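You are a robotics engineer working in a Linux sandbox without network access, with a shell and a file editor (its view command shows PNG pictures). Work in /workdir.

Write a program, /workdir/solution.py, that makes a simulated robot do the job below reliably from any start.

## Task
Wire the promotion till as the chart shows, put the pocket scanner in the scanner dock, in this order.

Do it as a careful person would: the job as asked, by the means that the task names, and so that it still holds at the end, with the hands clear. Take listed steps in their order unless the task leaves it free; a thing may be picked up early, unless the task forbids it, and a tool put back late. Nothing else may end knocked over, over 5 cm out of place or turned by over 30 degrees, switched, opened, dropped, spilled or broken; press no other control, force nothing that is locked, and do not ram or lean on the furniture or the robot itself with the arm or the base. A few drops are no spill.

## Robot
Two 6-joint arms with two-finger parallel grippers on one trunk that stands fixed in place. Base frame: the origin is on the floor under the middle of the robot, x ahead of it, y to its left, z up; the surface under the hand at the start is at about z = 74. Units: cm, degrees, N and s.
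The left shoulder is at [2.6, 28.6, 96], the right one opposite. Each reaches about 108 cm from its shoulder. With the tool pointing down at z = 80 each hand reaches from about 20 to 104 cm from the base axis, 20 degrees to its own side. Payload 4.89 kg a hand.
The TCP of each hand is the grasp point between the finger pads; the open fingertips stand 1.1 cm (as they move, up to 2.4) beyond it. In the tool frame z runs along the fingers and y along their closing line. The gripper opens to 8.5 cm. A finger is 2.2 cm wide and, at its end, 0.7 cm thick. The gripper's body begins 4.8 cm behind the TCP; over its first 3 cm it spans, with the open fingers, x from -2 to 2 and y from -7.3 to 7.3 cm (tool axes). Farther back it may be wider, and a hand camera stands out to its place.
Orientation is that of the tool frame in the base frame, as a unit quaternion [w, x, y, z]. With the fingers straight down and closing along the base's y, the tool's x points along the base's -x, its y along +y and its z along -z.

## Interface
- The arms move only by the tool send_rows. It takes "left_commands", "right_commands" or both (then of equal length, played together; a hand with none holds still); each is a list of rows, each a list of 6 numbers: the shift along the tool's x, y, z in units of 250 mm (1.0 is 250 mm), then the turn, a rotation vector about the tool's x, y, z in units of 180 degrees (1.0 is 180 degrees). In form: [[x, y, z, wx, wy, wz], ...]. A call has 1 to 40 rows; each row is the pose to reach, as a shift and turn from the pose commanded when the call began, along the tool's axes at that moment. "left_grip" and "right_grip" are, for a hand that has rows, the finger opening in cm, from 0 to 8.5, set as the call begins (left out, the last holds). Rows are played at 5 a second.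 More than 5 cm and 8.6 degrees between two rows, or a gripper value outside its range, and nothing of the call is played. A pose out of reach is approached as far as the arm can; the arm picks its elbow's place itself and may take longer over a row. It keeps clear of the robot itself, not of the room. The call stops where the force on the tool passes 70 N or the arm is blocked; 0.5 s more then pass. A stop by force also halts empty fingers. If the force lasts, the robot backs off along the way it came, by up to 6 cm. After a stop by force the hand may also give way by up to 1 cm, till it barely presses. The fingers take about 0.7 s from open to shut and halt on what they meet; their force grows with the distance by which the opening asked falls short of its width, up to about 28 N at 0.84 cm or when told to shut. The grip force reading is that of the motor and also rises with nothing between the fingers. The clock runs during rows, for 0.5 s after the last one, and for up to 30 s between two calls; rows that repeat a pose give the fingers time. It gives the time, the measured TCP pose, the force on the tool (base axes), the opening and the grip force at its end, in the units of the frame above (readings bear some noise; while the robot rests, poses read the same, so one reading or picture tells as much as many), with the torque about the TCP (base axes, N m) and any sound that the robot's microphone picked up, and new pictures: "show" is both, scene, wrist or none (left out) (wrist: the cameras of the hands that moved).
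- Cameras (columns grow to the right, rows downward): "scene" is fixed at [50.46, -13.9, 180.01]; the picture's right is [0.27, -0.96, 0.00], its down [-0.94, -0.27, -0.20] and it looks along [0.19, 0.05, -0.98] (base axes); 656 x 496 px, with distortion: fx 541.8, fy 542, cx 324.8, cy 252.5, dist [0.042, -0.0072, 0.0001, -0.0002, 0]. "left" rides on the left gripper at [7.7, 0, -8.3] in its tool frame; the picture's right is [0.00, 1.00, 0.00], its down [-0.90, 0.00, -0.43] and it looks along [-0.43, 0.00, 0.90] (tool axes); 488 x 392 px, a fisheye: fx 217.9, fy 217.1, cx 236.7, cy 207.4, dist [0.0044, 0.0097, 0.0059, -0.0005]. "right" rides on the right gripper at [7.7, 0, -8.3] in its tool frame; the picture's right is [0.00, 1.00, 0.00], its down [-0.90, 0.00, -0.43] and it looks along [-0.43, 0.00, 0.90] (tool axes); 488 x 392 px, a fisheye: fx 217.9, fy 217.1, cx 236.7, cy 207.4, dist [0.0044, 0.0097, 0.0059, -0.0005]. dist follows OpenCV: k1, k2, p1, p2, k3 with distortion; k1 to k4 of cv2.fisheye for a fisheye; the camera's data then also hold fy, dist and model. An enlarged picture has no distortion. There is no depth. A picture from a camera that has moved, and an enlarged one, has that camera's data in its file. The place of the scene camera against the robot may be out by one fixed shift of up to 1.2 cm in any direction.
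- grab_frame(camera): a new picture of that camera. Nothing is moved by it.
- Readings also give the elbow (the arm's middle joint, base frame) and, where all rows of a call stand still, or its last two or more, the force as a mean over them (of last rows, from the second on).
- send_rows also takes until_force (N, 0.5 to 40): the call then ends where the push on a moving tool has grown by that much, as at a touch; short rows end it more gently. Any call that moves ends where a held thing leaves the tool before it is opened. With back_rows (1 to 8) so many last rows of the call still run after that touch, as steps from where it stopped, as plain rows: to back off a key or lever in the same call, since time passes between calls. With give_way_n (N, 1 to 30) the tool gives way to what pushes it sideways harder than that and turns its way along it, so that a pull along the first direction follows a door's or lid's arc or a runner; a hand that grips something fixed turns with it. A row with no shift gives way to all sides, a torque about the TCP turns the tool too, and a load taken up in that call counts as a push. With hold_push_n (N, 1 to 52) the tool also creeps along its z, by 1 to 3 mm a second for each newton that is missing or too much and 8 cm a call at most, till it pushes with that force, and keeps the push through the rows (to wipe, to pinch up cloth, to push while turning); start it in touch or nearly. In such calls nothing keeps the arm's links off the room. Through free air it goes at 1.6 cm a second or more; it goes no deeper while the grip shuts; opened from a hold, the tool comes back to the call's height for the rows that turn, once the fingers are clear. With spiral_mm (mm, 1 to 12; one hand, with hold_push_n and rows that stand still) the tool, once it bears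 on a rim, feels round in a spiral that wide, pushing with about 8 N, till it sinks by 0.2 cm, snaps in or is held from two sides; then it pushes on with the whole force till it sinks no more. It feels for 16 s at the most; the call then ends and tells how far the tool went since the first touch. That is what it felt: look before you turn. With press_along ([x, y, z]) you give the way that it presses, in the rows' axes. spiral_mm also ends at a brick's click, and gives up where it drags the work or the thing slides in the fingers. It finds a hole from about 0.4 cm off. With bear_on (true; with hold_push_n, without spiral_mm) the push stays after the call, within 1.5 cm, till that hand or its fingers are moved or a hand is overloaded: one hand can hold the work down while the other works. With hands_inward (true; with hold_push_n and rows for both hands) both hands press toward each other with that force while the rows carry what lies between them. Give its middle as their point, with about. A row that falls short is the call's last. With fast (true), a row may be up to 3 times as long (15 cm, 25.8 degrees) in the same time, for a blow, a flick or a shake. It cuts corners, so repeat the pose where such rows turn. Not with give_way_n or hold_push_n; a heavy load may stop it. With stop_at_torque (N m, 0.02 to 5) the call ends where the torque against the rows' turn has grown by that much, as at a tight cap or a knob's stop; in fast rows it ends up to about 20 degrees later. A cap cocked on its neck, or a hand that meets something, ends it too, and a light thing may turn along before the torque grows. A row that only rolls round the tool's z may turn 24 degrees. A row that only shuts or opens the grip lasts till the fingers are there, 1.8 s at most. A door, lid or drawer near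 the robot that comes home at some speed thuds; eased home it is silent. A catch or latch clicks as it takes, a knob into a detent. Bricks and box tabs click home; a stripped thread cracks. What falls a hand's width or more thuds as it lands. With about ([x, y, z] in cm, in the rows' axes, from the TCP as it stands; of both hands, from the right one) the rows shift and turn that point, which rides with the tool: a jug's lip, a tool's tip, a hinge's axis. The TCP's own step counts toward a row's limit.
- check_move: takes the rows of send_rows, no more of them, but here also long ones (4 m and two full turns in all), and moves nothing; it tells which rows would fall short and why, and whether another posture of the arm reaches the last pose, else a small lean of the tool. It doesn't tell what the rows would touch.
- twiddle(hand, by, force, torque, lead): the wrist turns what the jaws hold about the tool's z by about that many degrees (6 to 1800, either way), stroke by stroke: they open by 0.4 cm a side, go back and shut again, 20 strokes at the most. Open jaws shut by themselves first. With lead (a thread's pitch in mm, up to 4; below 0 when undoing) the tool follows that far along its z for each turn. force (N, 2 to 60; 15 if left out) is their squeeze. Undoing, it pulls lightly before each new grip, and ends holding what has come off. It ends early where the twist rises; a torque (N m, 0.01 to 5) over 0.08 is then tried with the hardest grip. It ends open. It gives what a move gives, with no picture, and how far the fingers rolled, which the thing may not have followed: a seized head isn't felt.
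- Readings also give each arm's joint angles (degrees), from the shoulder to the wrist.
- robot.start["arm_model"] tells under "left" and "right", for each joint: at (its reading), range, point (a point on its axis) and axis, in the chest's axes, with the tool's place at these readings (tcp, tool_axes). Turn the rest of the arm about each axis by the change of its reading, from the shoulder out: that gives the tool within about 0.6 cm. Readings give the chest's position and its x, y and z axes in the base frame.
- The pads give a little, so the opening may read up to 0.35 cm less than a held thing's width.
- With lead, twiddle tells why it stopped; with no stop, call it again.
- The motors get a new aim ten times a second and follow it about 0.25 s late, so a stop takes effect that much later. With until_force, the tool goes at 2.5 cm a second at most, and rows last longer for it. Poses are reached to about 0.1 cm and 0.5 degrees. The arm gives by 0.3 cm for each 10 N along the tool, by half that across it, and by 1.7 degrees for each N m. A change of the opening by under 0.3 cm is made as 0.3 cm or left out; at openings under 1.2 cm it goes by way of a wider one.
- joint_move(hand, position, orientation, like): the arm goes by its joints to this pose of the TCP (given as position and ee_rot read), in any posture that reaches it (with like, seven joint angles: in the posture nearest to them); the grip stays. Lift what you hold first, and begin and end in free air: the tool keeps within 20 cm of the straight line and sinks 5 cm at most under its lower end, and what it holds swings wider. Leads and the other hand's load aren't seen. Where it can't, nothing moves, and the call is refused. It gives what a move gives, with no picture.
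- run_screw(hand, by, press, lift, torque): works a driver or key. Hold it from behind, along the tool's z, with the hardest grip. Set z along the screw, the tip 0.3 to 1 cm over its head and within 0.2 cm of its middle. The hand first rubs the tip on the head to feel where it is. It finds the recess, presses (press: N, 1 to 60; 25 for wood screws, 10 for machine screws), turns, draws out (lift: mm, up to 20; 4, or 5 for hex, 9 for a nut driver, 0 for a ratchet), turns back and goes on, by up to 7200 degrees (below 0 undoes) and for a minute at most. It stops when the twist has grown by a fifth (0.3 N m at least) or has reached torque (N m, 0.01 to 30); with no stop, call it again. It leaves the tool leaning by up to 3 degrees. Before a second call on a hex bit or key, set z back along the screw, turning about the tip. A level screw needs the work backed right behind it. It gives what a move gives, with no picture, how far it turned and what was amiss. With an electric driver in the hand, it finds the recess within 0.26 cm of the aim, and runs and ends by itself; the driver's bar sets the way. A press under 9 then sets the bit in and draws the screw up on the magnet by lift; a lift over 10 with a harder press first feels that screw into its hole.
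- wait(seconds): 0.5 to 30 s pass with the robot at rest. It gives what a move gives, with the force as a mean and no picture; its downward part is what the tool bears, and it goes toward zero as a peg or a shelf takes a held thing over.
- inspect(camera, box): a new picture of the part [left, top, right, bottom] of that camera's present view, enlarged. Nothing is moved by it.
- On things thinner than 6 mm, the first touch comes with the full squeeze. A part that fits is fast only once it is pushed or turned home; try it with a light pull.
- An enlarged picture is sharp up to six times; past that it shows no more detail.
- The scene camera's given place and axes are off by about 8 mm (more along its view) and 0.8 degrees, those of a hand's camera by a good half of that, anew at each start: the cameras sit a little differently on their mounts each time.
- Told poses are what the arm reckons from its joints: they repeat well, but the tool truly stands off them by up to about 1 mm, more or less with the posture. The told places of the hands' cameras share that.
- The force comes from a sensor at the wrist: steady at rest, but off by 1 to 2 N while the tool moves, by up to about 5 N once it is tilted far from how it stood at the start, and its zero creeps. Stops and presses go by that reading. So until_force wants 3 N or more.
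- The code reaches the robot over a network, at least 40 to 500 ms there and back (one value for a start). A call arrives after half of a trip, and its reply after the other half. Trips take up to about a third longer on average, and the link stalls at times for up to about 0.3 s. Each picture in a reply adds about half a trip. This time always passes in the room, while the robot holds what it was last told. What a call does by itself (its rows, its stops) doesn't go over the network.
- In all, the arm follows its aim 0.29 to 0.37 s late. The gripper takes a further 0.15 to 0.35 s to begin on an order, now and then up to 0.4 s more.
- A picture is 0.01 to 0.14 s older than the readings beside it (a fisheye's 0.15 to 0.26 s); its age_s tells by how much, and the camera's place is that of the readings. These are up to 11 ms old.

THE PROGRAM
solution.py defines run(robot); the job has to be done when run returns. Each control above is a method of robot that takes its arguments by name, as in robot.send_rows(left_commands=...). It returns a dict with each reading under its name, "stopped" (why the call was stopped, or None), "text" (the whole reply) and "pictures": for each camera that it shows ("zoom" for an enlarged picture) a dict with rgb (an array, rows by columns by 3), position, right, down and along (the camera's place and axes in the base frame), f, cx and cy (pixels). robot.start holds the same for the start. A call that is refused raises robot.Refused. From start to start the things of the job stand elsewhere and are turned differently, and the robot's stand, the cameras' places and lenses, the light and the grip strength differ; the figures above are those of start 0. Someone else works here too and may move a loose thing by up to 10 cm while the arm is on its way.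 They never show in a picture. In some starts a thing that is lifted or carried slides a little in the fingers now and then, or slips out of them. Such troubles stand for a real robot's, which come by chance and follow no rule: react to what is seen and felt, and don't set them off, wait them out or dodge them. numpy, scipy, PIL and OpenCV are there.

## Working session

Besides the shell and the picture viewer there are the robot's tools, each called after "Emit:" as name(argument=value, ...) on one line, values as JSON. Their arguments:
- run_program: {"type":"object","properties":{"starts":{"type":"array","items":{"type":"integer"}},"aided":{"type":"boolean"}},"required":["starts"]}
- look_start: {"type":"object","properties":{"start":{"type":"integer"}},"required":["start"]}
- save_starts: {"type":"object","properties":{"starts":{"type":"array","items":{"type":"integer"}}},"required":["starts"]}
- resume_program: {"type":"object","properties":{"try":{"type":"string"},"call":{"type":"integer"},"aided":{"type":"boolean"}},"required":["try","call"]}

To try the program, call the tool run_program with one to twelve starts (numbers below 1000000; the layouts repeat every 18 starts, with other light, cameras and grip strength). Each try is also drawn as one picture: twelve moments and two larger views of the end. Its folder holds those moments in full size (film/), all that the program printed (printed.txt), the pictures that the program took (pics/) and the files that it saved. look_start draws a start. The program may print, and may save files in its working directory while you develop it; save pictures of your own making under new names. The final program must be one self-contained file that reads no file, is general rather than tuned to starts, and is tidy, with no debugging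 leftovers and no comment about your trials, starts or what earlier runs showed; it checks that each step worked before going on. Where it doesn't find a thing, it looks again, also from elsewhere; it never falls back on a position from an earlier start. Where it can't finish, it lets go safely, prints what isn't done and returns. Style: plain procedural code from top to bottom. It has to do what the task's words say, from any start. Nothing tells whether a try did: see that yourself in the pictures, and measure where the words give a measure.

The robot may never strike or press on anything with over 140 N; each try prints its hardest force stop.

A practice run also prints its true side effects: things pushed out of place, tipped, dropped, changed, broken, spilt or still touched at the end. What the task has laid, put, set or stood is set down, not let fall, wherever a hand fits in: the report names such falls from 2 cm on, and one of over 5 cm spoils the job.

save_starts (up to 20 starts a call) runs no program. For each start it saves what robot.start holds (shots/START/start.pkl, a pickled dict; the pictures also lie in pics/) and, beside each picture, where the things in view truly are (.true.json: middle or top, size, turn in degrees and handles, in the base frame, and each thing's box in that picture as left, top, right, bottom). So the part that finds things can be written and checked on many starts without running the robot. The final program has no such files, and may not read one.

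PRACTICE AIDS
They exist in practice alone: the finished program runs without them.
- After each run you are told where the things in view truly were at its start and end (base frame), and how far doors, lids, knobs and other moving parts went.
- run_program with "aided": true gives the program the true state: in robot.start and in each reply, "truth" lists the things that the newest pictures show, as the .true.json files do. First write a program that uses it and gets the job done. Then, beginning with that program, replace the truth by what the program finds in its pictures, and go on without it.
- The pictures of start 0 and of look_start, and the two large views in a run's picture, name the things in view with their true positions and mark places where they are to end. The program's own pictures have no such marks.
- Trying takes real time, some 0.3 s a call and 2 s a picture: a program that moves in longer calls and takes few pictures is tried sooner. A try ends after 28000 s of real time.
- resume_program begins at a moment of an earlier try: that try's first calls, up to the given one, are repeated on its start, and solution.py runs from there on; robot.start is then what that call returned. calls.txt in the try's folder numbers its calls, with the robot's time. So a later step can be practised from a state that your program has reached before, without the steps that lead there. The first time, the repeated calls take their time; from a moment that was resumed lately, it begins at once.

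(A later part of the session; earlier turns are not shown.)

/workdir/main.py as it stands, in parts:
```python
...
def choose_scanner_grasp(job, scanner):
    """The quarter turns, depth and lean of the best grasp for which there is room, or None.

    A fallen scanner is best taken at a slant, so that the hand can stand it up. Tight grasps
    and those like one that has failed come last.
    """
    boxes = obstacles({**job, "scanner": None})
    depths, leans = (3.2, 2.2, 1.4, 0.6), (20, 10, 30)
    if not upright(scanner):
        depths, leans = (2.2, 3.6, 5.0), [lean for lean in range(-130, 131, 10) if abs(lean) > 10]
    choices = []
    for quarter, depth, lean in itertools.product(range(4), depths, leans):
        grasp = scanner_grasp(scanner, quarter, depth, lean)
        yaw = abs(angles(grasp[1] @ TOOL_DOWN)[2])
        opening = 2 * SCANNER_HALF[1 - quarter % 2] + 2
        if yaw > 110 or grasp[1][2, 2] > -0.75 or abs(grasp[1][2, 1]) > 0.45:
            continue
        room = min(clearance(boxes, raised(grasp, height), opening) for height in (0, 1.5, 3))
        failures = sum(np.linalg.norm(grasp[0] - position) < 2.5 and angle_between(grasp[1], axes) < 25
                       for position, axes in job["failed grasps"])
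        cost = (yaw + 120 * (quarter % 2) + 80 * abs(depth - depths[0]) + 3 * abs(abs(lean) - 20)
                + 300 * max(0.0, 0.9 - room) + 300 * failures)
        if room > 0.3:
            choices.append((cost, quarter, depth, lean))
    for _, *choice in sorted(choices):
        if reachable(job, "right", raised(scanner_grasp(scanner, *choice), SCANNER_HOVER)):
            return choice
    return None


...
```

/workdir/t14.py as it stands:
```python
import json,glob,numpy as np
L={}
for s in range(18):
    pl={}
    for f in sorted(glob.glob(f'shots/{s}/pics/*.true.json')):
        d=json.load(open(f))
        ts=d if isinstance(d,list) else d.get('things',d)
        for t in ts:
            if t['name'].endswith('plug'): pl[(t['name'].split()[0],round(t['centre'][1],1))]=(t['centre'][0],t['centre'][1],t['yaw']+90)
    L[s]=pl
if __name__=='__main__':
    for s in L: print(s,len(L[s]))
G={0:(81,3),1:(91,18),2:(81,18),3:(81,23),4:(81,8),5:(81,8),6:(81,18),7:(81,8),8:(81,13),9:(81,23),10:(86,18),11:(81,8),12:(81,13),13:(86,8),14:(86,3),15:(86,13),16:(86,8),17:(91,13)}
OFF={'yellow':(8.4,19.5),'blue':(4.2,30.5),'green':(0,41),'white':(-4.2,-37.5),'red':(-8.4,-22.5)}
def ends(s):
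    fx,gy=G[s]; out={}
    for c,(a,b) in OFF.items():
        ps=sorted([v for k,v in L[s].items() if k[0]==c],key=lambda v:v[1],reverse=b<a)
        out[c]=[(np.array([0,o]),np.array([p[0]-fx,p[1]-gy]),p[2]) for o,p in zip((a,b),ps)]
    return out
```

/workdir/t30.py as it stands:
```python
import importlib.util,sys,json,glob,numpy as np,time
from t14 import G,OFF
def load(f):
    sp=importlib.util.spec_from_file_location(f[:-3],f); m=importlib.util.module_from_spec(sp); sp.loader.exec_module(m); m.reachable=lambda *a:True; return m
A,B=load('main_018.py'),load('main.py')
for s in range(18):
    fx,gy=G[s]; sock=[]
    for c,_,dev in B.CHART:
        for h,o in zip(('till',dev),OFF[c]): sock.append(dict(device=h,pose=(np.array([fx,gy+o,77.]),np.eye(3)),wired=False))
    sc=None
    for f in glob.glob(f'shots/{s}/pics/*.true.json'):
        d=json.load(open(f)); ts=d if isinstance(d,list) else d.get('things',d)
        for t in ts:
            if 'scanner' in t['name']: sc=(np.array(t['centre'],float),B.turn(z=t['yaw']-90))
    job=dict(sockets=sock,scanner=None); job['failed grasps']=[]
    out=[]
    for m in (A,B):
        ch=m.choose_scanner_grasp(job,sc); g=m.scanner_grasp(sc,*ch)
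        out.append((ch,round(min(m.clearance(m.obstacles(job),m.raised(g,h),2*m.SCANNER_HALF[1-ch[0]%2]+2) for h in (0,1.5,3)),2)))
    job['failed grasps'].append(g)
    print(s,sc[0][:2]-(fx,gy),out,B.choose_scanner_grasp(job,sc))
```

View /tmp/m.png

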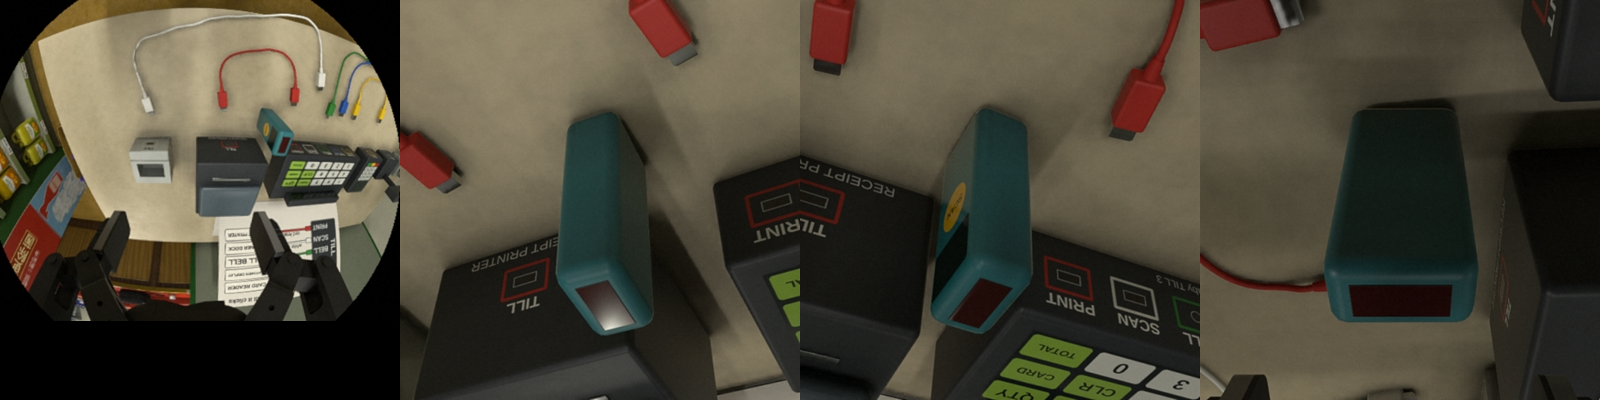

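```bash
cd /workdir && python3 - <<'E'
s=open('main.py').read()
s=s.replace("80 * abs(depth - depths[0])","45 * (depth - depths[0]) ** 2").replace("grasp[0] - position) < 2.5 and","grasp[0] - position) < 3 and")
open('main.py','w').write(s)
E
python3 t30.py | sed 's/np.float64//g' | awk '$1==4||$1==12||$1==17||$1==0||$1==6'; awk 'length>120' main.py | wc -l; python3 -m pyflakes main.py 2>&1 | head; grep -n -i -E "start [0-9]|trial|debug|earlier run|layout" main.py; grep -c "print(" main.py; cp main.py solution.py; python3 -c "import solution"
```

```text
0 [ -5.7 -47.3] [([0, 3.2, 20], (4.53)), ([0, 3.2, 20], (4.53))] [1, 3.2, 20]
4 [ -4.6 -15.4] [([0, 3.2, 20], (0.34)), ([1, 3.2, 20], (2.81))] [0, 3.2, 20]
6 [ -4.2 -26.5] [([3, 3.2, 20], (2.41)), ([3, 3.2, 20], (2.41))] [3, 3.2, 20]
12 [ -0.2 -13.6] [([3, 1.4, 20], (0.44)), ([3, 1.4, 20], (0.44))] [3, 1.4, 20]
17 [ -4.8 -31. ] [([2, 3.2, 20], (0.53)), ([1, 3.2, 20], (2.27))] [0, 2.2, 10]
0
python3.13: No module named pyflakes
1
```

Emit:
run_program(starts=[1008,1009,1012,1014,1015,1018,1019,1020,1022,1023,1024,1025])

```text
start 1008: the program ran to its end; ended at 1033 s after 520 calls; force stops 0; side effects: none; picture: runs/020_start1008/film.png
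truly, at the start (base frame, cm): yellow lead middle [64.3, 16.2, 74.5]; yellow plug middle [72.2, 13.5, 74.6], turned -67.0 degrees; yellow plug middle [68.0, 23.5, 74.6], turned -70.0 degrees; blue lead middle [64.2, 22.3, 74.3]; blue plug middle [71.8, 8.9, 74.6], turned -91.0 degrees; blue plug middle [74.4, 34.9, 74.6], turned -93.0 degrees; green lead middle [56.8, 22.1, 70.5]; green plug middle [67.7, 2.3, 74.9], turned -95.0 degrees; green plug middle [66.5, 42.5, 74.9], turned -81.0 degrees; white lead middle [64.8, -16.6, 74.2]; white plug middle [74.7, 0.0, 74.6], turned -90.0 degrees; white plug middle [74.4, -33.3, 74.6], turned -91.0 degrees; red lead middle [66.4, -24.5, 74.4]; red plug middle [67.8, -14.9, 74.6], turned -55.0 degrees; red plug middle [75.9, -28.0, 74.6], turned -66.0 degrees; pocket scanner middle [75.3, -44.2, 79.0], turned 90.0 degrees
truly, at the end (base frame, cm): yellow lead middle [73.5, 16.9, 76.6]; yellow plug middle [79.7, 11.4, 77.0], turned -90.0 degrees; yellow plug middle [79.8, 22.5, 77.0], turned -90.0 degrees; blue lead middle [70.7, 20.4, 75.3]; blue plug middle [79.6, 7.2, 77.0], turned -90.0 degrees; blue plug middle [79.6, 33.5, 77.0], turned -90.0 degrees; green lead middle [67.6, 23.3, 75.0]; green plug middle [79.6, 3.0, 77.0], turned -90.0 degrees; green plug middle [79.6, 44.0, 77.0], turned -90.0 degrees; white lead middle [69.8, -17.8, 75.1]; white plug middle [79.6, -1.2, 77.0], turned -90.0 degrees; white plug middle [79.6, -34.5, 77.0], turned -90.0 degrees; red lead middle [73.2, -12.4, 76.5]; red plug middle [79.6, -5.4, 77.0], turned -90.0 degrees; red plug middle [79.6, -19.5, 77.0], turned -90.0 degrees; pocket scanner middle [85.6, -34.5, 81.6], turned 89.0 degrees
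The till is wired and the scanner is in its dock.

start 1009: the program ran to its end; ended at 841 s after 515 calls; force stops 0; side effects: none; picture: runs/020_start1009/film.png
truly, at the start (base frame, cm): yellow lead middle [74.0, 34.3, 74.3]; yellow plug middle [79.8, 28.4, 74.6], turned -93.0 degrees; yellow plug middle [80.6, 39.5, 74.6], turned -94.0 degrees; blue lead middle [74.5, 38.3, 74.3]; blue plug middle [79.2, 23.8, 74.6], turned -104.0 degrees; blue plug middle [87.1, 47.8, 74.6], turned -109.0 degrees; green lead middle [70.7, 36.7, 74.3]; green plug middle [85.7, 18.5, 74.6], turned -81.0 degrees; green plug middle [78.4, 58.9, 74.6], turned -80.0 degrees; white lead middle [75.9, -3.7, 74.3]; white plug middle [85.7, 12.8, 74.6], turned -90.0 degrees; white plug middle [85.6, -20.5, 74.6], turned -90.0 degrees; red lead middle [76.2, 3.5, 74.3]; red plug middle [86.3, 3.8, 74.6], turned -131.0 degrees; red plug middle [75.6, -5.2, 74.6], turned -129.0 degrees; pocket scanner middle [80.0, -26.0, 79.0], turned 63.0 degrees
truly, at the end (base frame, cm): yellow lead middle [83.5, 31.9, 76.6]; yellow plug middle [89.8, 26.3, 77.0], turned -90.0 degrees; yellow plug middle [89.8, 37.5, 77.0], turned -90.0 degrees; blue lead middle [80.5, 35.6, 75.4]; blue plug middle [89.6, 22.2, 77.0], turned -90.0 degrees; blue plug middle [89.6, 48.5, 77.0], turned -90.0 degrees; green lead middle [79.1, 37.7, 74.9]; green plug middle [89.6, 18.0, 77.0], turned -90.0 degrees; green plug middle [89.6, 59.0, 77.0], turned -90.0 degrees; white lead middle [81.4, -3.6, 75.5]; white plug middle [89.6, 13.7, 77.0], turned -90.0 degrees; white plug middle [89.5, -19.5, 77.0], turned -90.0 degrees; red lead middle [83.2, 2.5, 76.1]; red plug middle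 [89.6, 9.5, 77.0], turned -90.0 degrees; red plug middle [89.5, -4.5, 77.0], turned -90.0 degrees; pocket scanner middle [95.5, -19.6, 81.6], turned 90.0 degrees
The till is wired and the scanner is in its dock.

start 1012: the program ran to its end; ended at 950 s after 516 calls; force stops 0; side effects: none; picture: runs/020_start1012/film.png
truly, at the start (base frame, cm): yellow lead middle [64.4, 21.1, 74.3]; yellow plug middle [71.0, 16.0, 74.6], turned -86.0 degrees; yellow plug middle [70.2, 27.1, 74.6], turned -86.0 degrees; blue lead middle [60.9, 24.5, 74.5]; blue plug middle [71.0, 11.5, 74.6], turned -89.0 degrees; blue plug middle [68.6, 37.8, 74.6], turned -89.0 degrees; green lead middle [61.5, 28.5, 74.2]; green plug middle [72.2, 7.9, 74.6], turned -91.0 degrees; green plug middle [73.2, 48.8, 74.6], turned -91.0 degrees; white lead middle [60.6, -15.5, 74.2]; white plug middle [66.5, 2.9, 74.6], turned -77.0 degrees; white plug middle [73.7, -29.6, 74.6], turned -77.0 degrees; red lead middle [65.5, -10.2, 74.3]; red plug middle [70.6, -2.2, 74.6], turned -81.0 degrees; red plug middle [72.9, -16.2, 74.6], turned -81.0 degrees; pocket scanner middle [76.4, -7.4, 79.0], turned -2.0 degrees
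truly, at the end (base frame, cm): yellow lead middle [73.5, 21.9, 76.6]; yellow plug middle [79.8, 16.3, 77.0], turned -90.0 degrees; yellow plug middle [79.8, 27.5, 77.0], turned -90.0 degrees; blue lead middle [70.7, 25.3, 75.3]; blue plug middle [79.6, 12.2, 77.0], turned -90.0 degrees; blue plug middle [79.6, 38.5, 77.0], turned -90.0 degrees; green lead middle [67.6, 28.6, 75.0]; green plug middle [79.6, 8.0, 77.0], turned -90.0 degrees; green plug middle [79.6, 49.0, 77.0], turned -90.0 degrees; white lead middle [69.7, -12.9, 75.1]; white plug middle [79.6, 3.7, 77.0], turned -90.0 degrees; white plug middle [79.5, -29.5, 77.0], turned -90.0 degrees; red lead middle [73.2, -7.5, 76.5]; red plug middle [79.6, -0.4, 77.0], turned -90.0 degrees; red plug middle [79.5, -14.5, 77.0], turned -90.0 degrees; pocket scanner middle [85.5, -29.7, 81.6], turned -90.0 degrees
The till is wired and the scanner is in its dock.

start 1014: the program ran to its end; ended at 958 s after 542 calls; force stops 0; side effects: none; picture: runs/020_start1014/film.png
truly, at the start (base frame, cm): yellow lead middle [66.2, 32.5, 74.3]; yellow plug middle [73.7, 29.8, 74.6], turned -66.0 degrees; yellow plug middle [70.5, 39.6, 74.6], turned -72.0 degrees; blue lead middle [63.3, 34.6, 74.3]; blue plug middle [75.5, 24.0, 74.6], turned -81.0 degrees; blue plug middle [69.2, 49.4, 74.6], turned -73.0 degrees; green lead middle [58.8, 40.6, 73.9]; green plug middle [66.7, 18.5, 74.6], turned -99.0 degrees; green plug middle [73.4, 59.0, 74.6], turned -99.0 degrees; white lead middle [60.0, -4.3, 74.2]; white plug middle [68.6, 13.0, 74.6], turned -86.0 degrees; white plug middle [70.9, -20.2, 74.6], turned -86.0 degrees; red lead middle [65.5, -4.9, 74.3]; red plug middle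 [72.4, 1.6, 74.6], turned -94.0 degrees; red plug middle [71.4, -12.4, 74.6], turned -94.0 degrees; pocket scanner middle [76.8, -8.5, 79.0], turned 178.0 degrees
truly, at the end (base frame, cm): yellow lead middle [73.5, 31.9, 76.6]; yellow plug middle [79.8, 26.4, 77.0], turned -90.0 degrees; yellow plug middle [79.8, 37.5, 77.0], turned -90.0 degrees; blue lead middle [70.7, 35.3, 75.3]; blue plug middle [79.6, 22.2, 77.0], turned -90.0 degrees; blue plug middle [79.6, 48.5, 77.0], turned -90.0 degrees; green lead middle [67.6, 38.7, 75.0]; green plug middle [79.6, 18.0, 77.0], turned -90.0 degrees; green plug middle [79.6, 59.0, 77.0], turned -90.0 degrees; white lead middle [69.7, -2.9, 75.1]; white plug middle [79.6, 13.8, 77.0], turned -90.0 degrees; white plug middle [79.5, -19.5, 77.0], turned -90.0 degrees; red lead middle [73.2, 2.5, 76.5]; red plug middle [79.6, 9.6, 77.0], turned -90.0 degrees; red plug middle [79.6, -4.5, 77.0], turned -90.0 degrees; pocket scanner middle [85.6, -19.4, 81.6], turned 90.0 degrees
The till is wired and the scanner is in its dock.

start 1015: the program ran to its end; ended at 785 s after 497 calls; force stops 0; side effects: none; picture: runs/020_start1015/film.png
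truly, at the start (base frame, cm): yellow lead middle [67.7, 24.8, 74.3]; yellow plug middle [74.9, 20.6, 74.6], turned -78.0 degrees; yellow plug middle [72.6, 31.5, 74.6], turned -78.0 degrees; blue lead middle [64.8, 23.0, 74.3]; blue plug middle [77.0, 12.7, 74.6], turned -75.0 degrees; blue plug middle [70.0, 38.1, 74.6], turned -75.0 degrees; green lead middle [58.5, 31.9, 73.8]; green plug middle [65.7, 9.6, 74.6], turned -101.0 degrees; green plug middle [73.6, 49.8, 74.6], turned -101.0 degrees; white lead middle [66.9, -11.1, 74.2]; white plug middle [76.5, 5.6, 74.6], turned -90.0 degrees; white plug middle [76.8, -27.7, 74.6], turned -90.0 degrees; red lead middle [64.4, -16.2, 74.6]; red plug middle [68.6, -7.7, 74.7], turned -75.0 degrees; red plug middle [72.4, -21.3, 74.6], turned -75.0 degrees; pocket scanner middle [86.7, -39.7, 79.0], turned 173.0 degrees
truly, at the end (base frame, cm): yellow lead middle [73.5, 21.9, 76.6]; yellow plug middle [79.8, 16.3, 77.0], turned -90.0 degrees; yellow plug middle [79.8, 27.5, 77.0], turned -90.0 degrees; blue lead middle [70.7, 25.3, 75.3]; blue plug middle [79.6, 12.2, 77.0], turned -90.0 degrees; blue plug middle [79.6, 38.5, 77.0], turned -90.0 degrees; green lead middle [67.6, 28.7, 75.0]; green plug middle [79.6, 8.0, 77.0], turned -90.0 degrees; green plug middle [79.6, 49.0, 77.0], turned -90.0 degrees; white lead middle [69.8, -12.8, 75.1]; white plug middle [79.6, 3.7, 77.0], turned -90.0 degrees; white plug middle [79.5, -29.5, 77.0], turned -90.0 degrees; red lead middle [73.2, -7.5, 76.5]; red plug middle [79.6, -0.4, 77.0], turned -90.0 degrees; red plug middle [79.5, -14.5, 77.0], turned -90.0 degrees; pocket scanner middle [85.5, -29.5, 81.6], turned 90.0 degrees
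The till is wired and the scanner is in its dock.

start 1018: the program ran to its end; ended at 921 s after 559 calls; force stops 0; side effects: none; picture: runs/020_start1018/film.png
truly, at the start (base frame, cm): yellow lead middle [71.3, 34.7, 74.3]; yellow plug middle [76.1, 27.9, 74.6], turned -102.0 degrees; yellow plug middle [78.5, 38.8, 74.6], turned -103.0 degrees; blue lead middle [70.7, 37.0, 74.3]; blue plug middle [79.8, 23.9, 74.6], turned -90.0 degrees; blue plug middle [79.7, 50.2, 74.6], turned -90.0 degrees; green lead middle [60.6, 30.8, 70.2]; green plug middle [72.8, 11.9, 74.9], turned -91.0 degrees; green plug middle [68.7, 52.2, 74.8], turned -77.0 degrees; white lead middle [67.4, 3.3, 74.2]; white plug middle [81.6, 16.3, 74.6], turned -107.0 degrees; white plug middle [71.8, -15.5, 74.6], turned -107.0 degrees; red lead middle [73.4, -4.9, 74.3]; red plug middle [79.9, 2.0, 74.6], turned -91.0 degrees; red plug middle [79.7, -12.1, 74.6], turned -91.0 degrees; pocket scanner middle [78.9, -31.1, 79.0], turned -144.0 degrees
truly, at the end (base frame, cm): yellow lead middle [78.5, 31.9, 76.7]; yellow plug middle [84.8, 26.3, 77.0], turned -90.0 degrees; yellow plug middle [84.8, 37.5, 77.0], turned -90.0 degrees; blue lead middle [75.7, 35.3, 75.3]; blue plug middle [84.6, 22.2, 77.0], turned -90.0 degrees; blue plug middle [84.6, 48.5, 77.0], turned -90.0 degrees; green lead middle [73.0, 38.0, 74.9]; green plug middle [84.6, 17.9, 77.0], turned -90.0 degrees; green plug middle [84.6, 59.0, 77.0], turned -90.0 degrees; white lead middle [74.9, -2.6, 75.1]; white plug middle [84.6, 13.8, 77.0], turned -90.0 degrees; white plug middle [84.5, -19.5, 77.0], turned -90.0 degrees; red lead middle [78.2, 2.5, 76.5]; red plug middle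 [84.6, 9.6, 77.0], turned -90.0 degrees; red plug middle [84.6, -4.5, 77.0], turned -90.0 degrees; pocket scanner middle [90.6, -19.5, 81.6], turned -89.0 degrees
The till is wired and the scanner is in its dock.

start 1019: the program ran to its end; ended at 920 s after 547 calls; force stops 0; side effects: none; picture: runs/020_start1019/film.png
truly, at the start (base frame, cm): yellow lead middle [68.5, 23.7, 74.3]; yellow plug middle [73.0, 16.6, 74.6], turned -106.0 degrees; yellow plug middle [76.0, 27.3, 74.6], turned -106.0 degrees; blue lead middle [59.6, 29.2, 74.2]; blue plug middle [65.5, 14.3, 74.6], turned -103.0 degrees; blue plug middle [71.3, 40.0, 74.6], turned -103.0 degrees; green lead middle [56.6, 29.3, 70.5]; green plug middle [67.7, 9.7, 74.9], turned -94.0 degrees; green plug middle [66.3, 50.0, 74.9], turned -80.0 degrees; white lead middle [64.5, -11.5, 74.2]; white plug middle [74.3, 5.2, 74.6], turned -87.0 degrees; white plug middle [74.6, -28.1, 74.6], turned -91.0 degrees; red lead middle [65.4, -4.4, 74.3]; red plug middle [73.5, 0.0, 74.6], turned -112.0 degrees; red plug middle [69.2, -13.3, 74.6], turned -110.0 degrees; pocket scanner middle [76.2, -8.0, 79.0], turned -65.0 degrees
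truly, at the end (base frame, cm): yellow lead middle [73.5, 21.9, 76.7]; yellow plug middle [79.8, 16.3, 77.0], turned -90.0 degrees; yellow plug middle [79.8, 27.5, 77.0], turned -90.0 degrees; blue lead middle [70.7, 25.3, 75.3]; blue plug middle [79.6, 12.2, 77.0], turned -90.0 degrees; blue plug middle [79.6, 38.5, 77.0], turned -90.0 degrees; green lead middle [67.6, 28.2, 75.0]; green plug middle [79.6, 8.0, 77.0], turned -90.0 degrees; green plug middle [79.6, 49.0, 77.0], turned -90.0 degrees; white lead middle [70.0, -12.9, 75.1]; white plug middle [79.6, 3.7, 77.0], turned -90.0 degrees; white plug middle [79.5, -29.6, 77.0], turned -90.0 degrees; red lead middle [73.2, -7.5, 76.5]; red plug middle [79.5, -0.4, 77.0], turned -90.0 degrees; red plug middle [79.5, -14.5, 77.0], turned -90.0 degrees; pocket scanner middle [85.6, -29.7, 81.6], turned -91.0 degrees
The till is wired and the scanner is in its dock.

start 1020: the program ran to its end; ended at 973 s after 526 calls; force stops 0; side effects: none; picture: runs/020_start1020/film.png
truly, at the start (base frame, cm): yellow lead middle [66.3, 28.4, 74.3]; yellow plug middle [73.9, 24.9, 74.6], turned -73.0 degrees; yellow plug middle [70.7, 35.5, 74.6], turned -73.0 degrees; blue lead middle [64.9, 30.6, 74.3]; blue plug middle [76.5, 19.7, 74.6], turned -78.0 degrees; blue plug middle [70.9, 45.4, 74.6], turned -78.0 degrees; green lead middle [57.1, 37.0, 72.2]; green plug middle [65.3, 15.2, 74.7], turned -101.0 degrees; green plug middle [71.2, 55.6, 74.6], turned -94.0 degrees; white lead middle [59.9, -8.0, 74.2]; white plug middle [65.9, 10.3, 74.6], turned -78.0 degrees; white plug middle [72.9, -22.2, 74.6], turned -78.0 degrees; red lead middle [65.4, -9.0, 74.3]; red plug middle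 [67.0, 0.4, 74.6], turned -57.0 degrees; red plug middle [74.6, -11.5, 74.6], turned -57.0 degrees; pocket scanner middle [80.8, -0.5, 79.0], turned 128.0 degrees
truly, at the end (base frame, cm): yellow lead middle [73.5, 26.9, 76.6]; yellow plug middle [79.8, 21.4, 77.0], turned -90.0 degrees; yellow plug middle [79.8, 32.5, 77.0], turned -90.0 degrees; blue lead middle [70.7, 30.4, 75.3]; blue plug middle [79.6, 17.2, 77.0], turned -90.0 degrees; blue plug middle [79.6, 43.5, 77.0], turned -90.0 degrees; green lead middle [67.6, 33.7, 75.0]; green plug middle [79.6, 13.0, 77.0], turned -90.0 degrees; green plug middle [79.6, 54.0, 77.0], turned -90.0 degrees; white lead middle [69.7, -7.9, 75.1]; white plug middle [79.6, 8.8, 77.0], turned -90.0 degrees; white plug middle [79.6, -24.5, 77.0], turned -90.0 degrees; red lead middle [73.2, -2.5, 76.5]; red plug middle [79.6, 4.6, 77.0], turned -90.0 degrees; red plug middle [79.6, -9.5, 77.0], turned -90.0 degrees; pocket scanner middle [85.7, -24.7, 81.6], turned 90.0 degrees
The till is wired and the scanner is in its dock.

start 1022: the program ran to its end; ended at 928 s after 513 calls; force stops 0; side effects: none; picture: runs/020_start1022/film.png
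truly, at the start (base frame, cm): yellow lead middle [71.8, 19.7, 74.3]; yellow plug middle [76.6, 12.9, 74.6], turned -103.0 degrees; yellow plug middle [79.1, 23.7, 74.6], turned -103.0 degrees; blue lead middle [67.9, 23.7, 74.3]; blue plug middle [70.5, 7.9, 74.6], turned -115.0 degrees; blue plug middle [81.6, 31.8, 74.6], turned -115.0 degrees; green lead middle [63.7, 24.0, 73.8]; green plug middle [73.2, 2.5, 74.6], turned -95.0 degrees; green plug middle [77.0, 43.3, 74.6], turned -95.0 degrees; white lead middle [69.1, -18.2, 74.3]; white plug middle [80.5, -1.9, 74.6], turned -91.0 degrees; white plug middle [77.6, -35.0, 74.6], turned -94.0 degrees; red lead middle [69.9, -18.1, 74.4]; red plug middle [73.2, -9.7, 74.7], turned -71.0 degrees; red plug middle [78.6, -21.7, 74.6], turned -65.0 degrees; pocket scanner middle [89.6, -46.0, 79.0], turned 103.0 degrees
truly, at the end (base frame, cm): yellow lead middle [78.5, 16.9, 76.7]; yellow plug middle [84.7, 11.3, 77.0], turned -90.0 degrees; yellow plug middle [84.8, 22.4, 77.0], turned -90.0 degrees; blue lead middle [75.7, 20.3, 75.3]; blue plug middle [84.6, 7.1, 77.0], turned -90.0 degrees; blue plug middle [84.6, 33.4, 77.0], turned -90.0 degrees; green lead middle [72.6, 23.6, 74.9]; green plug middle [84.6, 3.0, 77.0], turned -90.0 degrees; green plug middle [84.6, 43.9, 77.0], turned -90.0 degrees; white lead middle [76.3, -17.4, 75.7]; white plug middle [84.6, -1.2, 77.0], turned -90.0 degrees; white plug middle [84.5, -34.5, 77.0], turned -90.0 degrees; red lead middle [78.2, -12.5, 76.2]; red plug middle [84.6, -5.4, 77.0], turned -90.0 degrees; red plug middle [84.5, -19.5, 77.0], turned -90.0 degrees; pocket scanner middle [90.6, -34.6, 81.6], turned 90.0 degrees
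The till is wired and the scanner is in its dock.

start 1023: the program ran to its end; ended at 996 s after 521 calls; force stops 0; side effects: none; picture: runs/020_start1023/film.png
truly, at the start (base frame, cm): yellow lead middle [67.9, 27.5, 74.5]; yellow plug middle [75.2, 23.3, 74.6], turned -79.0 degrees; yellow plug middle [72.9, 33.8, 74.6], turned -83.0 degrees; blue lead middle [68.6, 32.1, 74.3]; blue plug middle [73.5, 18.2, 74.6], turned -98.0 degrees; blue plug middle [81.4, 42.2, 74.6], turned -105.0 degrees; green lead middle [65.9, 33.1, 74.3]; green plug middle [80.7, 14.7, 74.6], turned -84.0 degrees; green plug middle [75.3, 55.3, 74.6], turned -78.0 degrees; white lead middle [74.2, -21.7, 74.3]; white plug middle [77.4, -1.0, 74.6], turned -74.0 degrees; white plug middle [86.8, -32.9, 74.6], turned -74.0 degrees; red lead middle [70.7, -3.8, 74.3]; red plug middle [76.0, 4.1, 74.6], turned -82.0 degrees; red plug middle [78.1, -9.8, 74.6], turned -82.0 degrees; pocket scanner middle [78.2, -34.7, 79.0], turned -56.0 degrees
truly, at the end (base frame, cm): yellow lead middle [78.5, 26.9, 76.6]; yellow plug middle [84.8, 21.4, 77.0], turned -90.0 degrees; yellow plug middle [84.8, 32.5, 77.0], turned -90.0 degrees; blue lead middle [75.5, 30.6, 75.4]; blue plug middle [84.6, 17.2, 77.0], turned -90.0 degrees; blue plug middle [84.6, 43.5, 77.0], turned -90.0 degrees; green lead middle [74.1, 32.7, 75.0]; green plug middle [84.6, 13.0, 77.0], turned -90.0 degrees; green plug middle [84.6, 54.0, 77.0], turned -90.0 degrees; white lead middle [75.5, -10.0, 75.3]; white plug middle [84.5, 8.7, 77.1], turned -90.0 degrees; white plug middle [84.5, -24.5, 77.0], turned -90.0 degrees; red lead middle [78.2, -2.5, 76.4]; red plug middle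 [84.6, 4.5, 77.0], turned -90.0 degrees; red plug middle [84.5, -9.5, 77.0], turned -90.0 degrees; pocket scanner middle [90.6, -24.5, 81.6], turned -91.0 degrees
The till is wired and the scanner is in its dock.

start 1024: the program ran to its end; ended at 826 s after 513 calls; force stops 0; side effects: none; picture: runs/020_start1024/film.png
truly, at the start (base frame, cm): yellow lead middle [72.5, 21.4, 74.3]; yellow plug middle [80.4, 18.9, 74.6], turned -66.0 degrees; yellow plug middle [75.9, 29.0, 74.6], turned -66.0 degrees; blue lead middle [70.1, 26.7, 74.3]; blue plug middle [77.0, 12.6, 74.6], turned -98.0 degrees; blue plug middle [81.6, 38.0, 74.6], turned -96.0 degrees; green lead middle [69.9, 26.9, 74.3]; green plug middle [81.6, 7.1, 74.6], turned -88.0 degrees; green plug middle [80.1, 48.1, 74.6], turned -86.0 degrees; white lead middle [69.8, -12.9, 74.2]; white plug middle [79.5, 3.8, 74.6], turned -90.0 degrees; white plug middle [79.5, -29.5, 74.6], turned -90.0 degrees; red lead middle [74.5, -11.8, 74.3]; red plug middle [82.3, -6.4, 74.6], turned -103.0 degrees; red plug middle [79.1, -20.1, 74.6], turned -103.0 degrees; pocket scanner middle [70.8, -24.1, 79.0], turned 112.0 degrees
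truly, at the end (base frame, cm): yellow lead middle [78.5, 21.9, 76.6]; yellow plug middle [84.8, 16.4, 77.0], turned -90.0 degrees; yellow plug middle [84.8, 27.4, 77.0], turned -90.0 degrees; blue lead middle [75.4, 25.6, 75.4]; blue plug middle [84.6, 12.2, 77.0], turned -90.0 degrees; blue plug middle [84.6, 38.5, 77.0], turned -90.0 degrees; green lead middle [74.0, 27.6, 75.0]; green plug middle [84.6, 8.0, 77.0], turned -90.0 degrees; green plug middle [84.6, 49.0, 77.0], turned -90.0 degrees; white lead middle [74.7, -12.9, 75.1]; white plug middle [84.6, 3.7, 77.0], turned -90.0 degrees; white plug middle [84.5, -29.6, 77.0], turned -90.0 degrees; red lead middle [78.2, -7.5, 76.5]; red plug middle [84.6, -0.4, 77.0], turned -90.0 degrees; red plug middle [84.5, -14.5, 77.0], turned -90.0 degrees; pocket scanner middle [90.6, -29.5, 81.6], turned 90.0 degrees
The till is wired and the scanner is in its dock.

start 1025: the program ran to its end; ended at 835 s after 518 calls; force stops 0; side effects: none; picture: runs/020_start1025/film.png
truly, at the start (base frame, cm): yellow lead middle [75.7, 27.4, 74.3]; yellow plug middle [82.6, 22.5, 74.6], turned -84.0 degrees; yellow plug middle [81.3, 33.7, 74.6], turned -82.0 degrees; blue lead middle [72.4, 32.2, 74.3]; blue plug middle [80.7, 19.4, 74.6], turned -89.0 degrees; blue plug middle [82.7, 45.2, 74.6], turned -85.0 degrees; green lead middle [70.0, 35.5, 74.2]; green plug middle [77.3, 13.1, 74.6], turned -101.0 degrees; green plug middle [85.3, 53.3, 74.6], turned -101.0 degrees; white lead middle [81.8, -20.2, 74.2]; white plug middle [86.3, -1.4, 74.6], turned -73.0 degrees; white plug middle [96.0, -33.3, 74.6], turned -73.0 degrees; red lead middle [74.6, -3.2, 74.4]; red plug middle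 [81.2, 3.7, 74.6], turned -91.0 degrees; red plug middle [80.8, -10.4, 74.7], turned -91.0 degrees; pocket scanner middle [86.2, -18.0, 79.0], turned 18.0 degrees
truly, at the end (base frame, cm): yellow lead middle [83.5, 26.9, 76.6]; yellow plug middle [89.8, 21.3, 77.0], turned -90.0 degrees; yellow plug middle [89.8, 32.5, 77.0], turned -90.0 degrees; blue lead middle [80.7, 30.3, 75.3]; blue plug middle [89.6, 17.1, 77.0], turned -90.0 degrees; blue plug middle [89.6, 43.5, 77.0], turned -90.0 degrees; green lead middle [77.6, 33.7, 74.9]; green plug middle [89.6, 13.0, 77.0], turned -90.0 degrees; green plug middle [89.6, 54.0, 77.0], turned -90.0 degrees; white lead middle [81.3, -8.8, 75.5]; white plug middle [89.6, 8.8, 77.0], turned -90.0 degrees; white plug middle [89.5, -24.5, 77.0], turned -90.0 degrees; red lead middle [83.2, -2.5, 76.1]; red plug middle [89.5, 4.5, 77.0], turned -90.0 degrees; red plug middle [89.5, -9.5, 77.0], turned -90.0 degrees; pocket scanner middle [95.6, -24.5, 81.6], turned 90.0 degrees
The till is wired and the scanner is in its dock.
```

```bash
cd /workdir; head -c 600 runs/020_start1018/calls.txt; echo; sed -n '150,156p' runs/020_start1018/calls.txt | cut -c1-250; for d in runs/020_start*; do echo "$d $(grep -c snap $d/calls.txt) snaps; $(grep -c -E 'pop' $d/calls.txt) pops; $(grep -c thud $d/calls.txt) thuds; $(grep -c 'held thing' $d/calls.txt) lost"; done
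```

```text
1 1.9 s send_rows
2 4.5 s send_rows
3 4.6 s inspect
4 8.0 s send_rows
5 8.1 s inspect
6 11.6 s send_rows
7 11.7 s inspect
8 16.1 s send_rows
9 16.2 s inspect
10 19.8 s send_rows
11 20.0 s inspect
12 23.4 s send_rows
13 23.5 s inspect
14 27.5 s send_rows
15 29.2 s send_rows
16 29.4 s inspect
17 32.2 s send_rows
18 32.4 s inspect
19 34.8 s send_rows
20 34.9 s inspect
21 37.4 s send_rows
22 37.6 s inspect
23 40.2 s send_rows
24 40.3 s inspect
25 42.7 s send_rows
26 42.8 s inspect
27 44.8 s send_rows
28 47.4 s send_rows
29 49.3 s send_rows
30 49.5 s inspect
31 51.6 s send_rows
32 53.2 s send_rows

150 236.2 s send_rows
151 236.3 s inspect
152 238.4 s send_rows
153 244.0 s send_rows
154 246.2 s send_rows
155 248.1 s send_rows
156 250.1 s send_rows
runs/020_start1008 0 snaps; 0 pops; 0 thuds; 0 lost
runs/020_start1009 0 snaps; 0 pops; 0 thuds; 0 lost
runs/020_start1012 0 snaps; 0 pops; 0 thuds; 0 lost
runs/020_start1014 0 snaps; 0 pops; 0 thuds; 0 lost
runs/020_start1015 0 snaps; 0 pops; 0 thuds; 0 lost
runs/020_start1018 0 snaps; 0 pops; 0 thuds; 0 lost
runs/020_start1019 0 snaps; 0 pops; 0 thuds; 0 lost
runs/020_start1020 0 snaps; 0 pops; 0 thuds; 0 lost
runs/020_start1022 0 snaps; 0 pops; 0 thuds; 0 lost
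runs/020_start1023 0 snaps; 0 pops; 0 thuds; 0 lost
runs/020_start1024 0 snaps; 0 pops; 0 thuds; 0 lost
runs/020_start1025 0 snaps; 0 pops; 0 thuds; 0 lost
```

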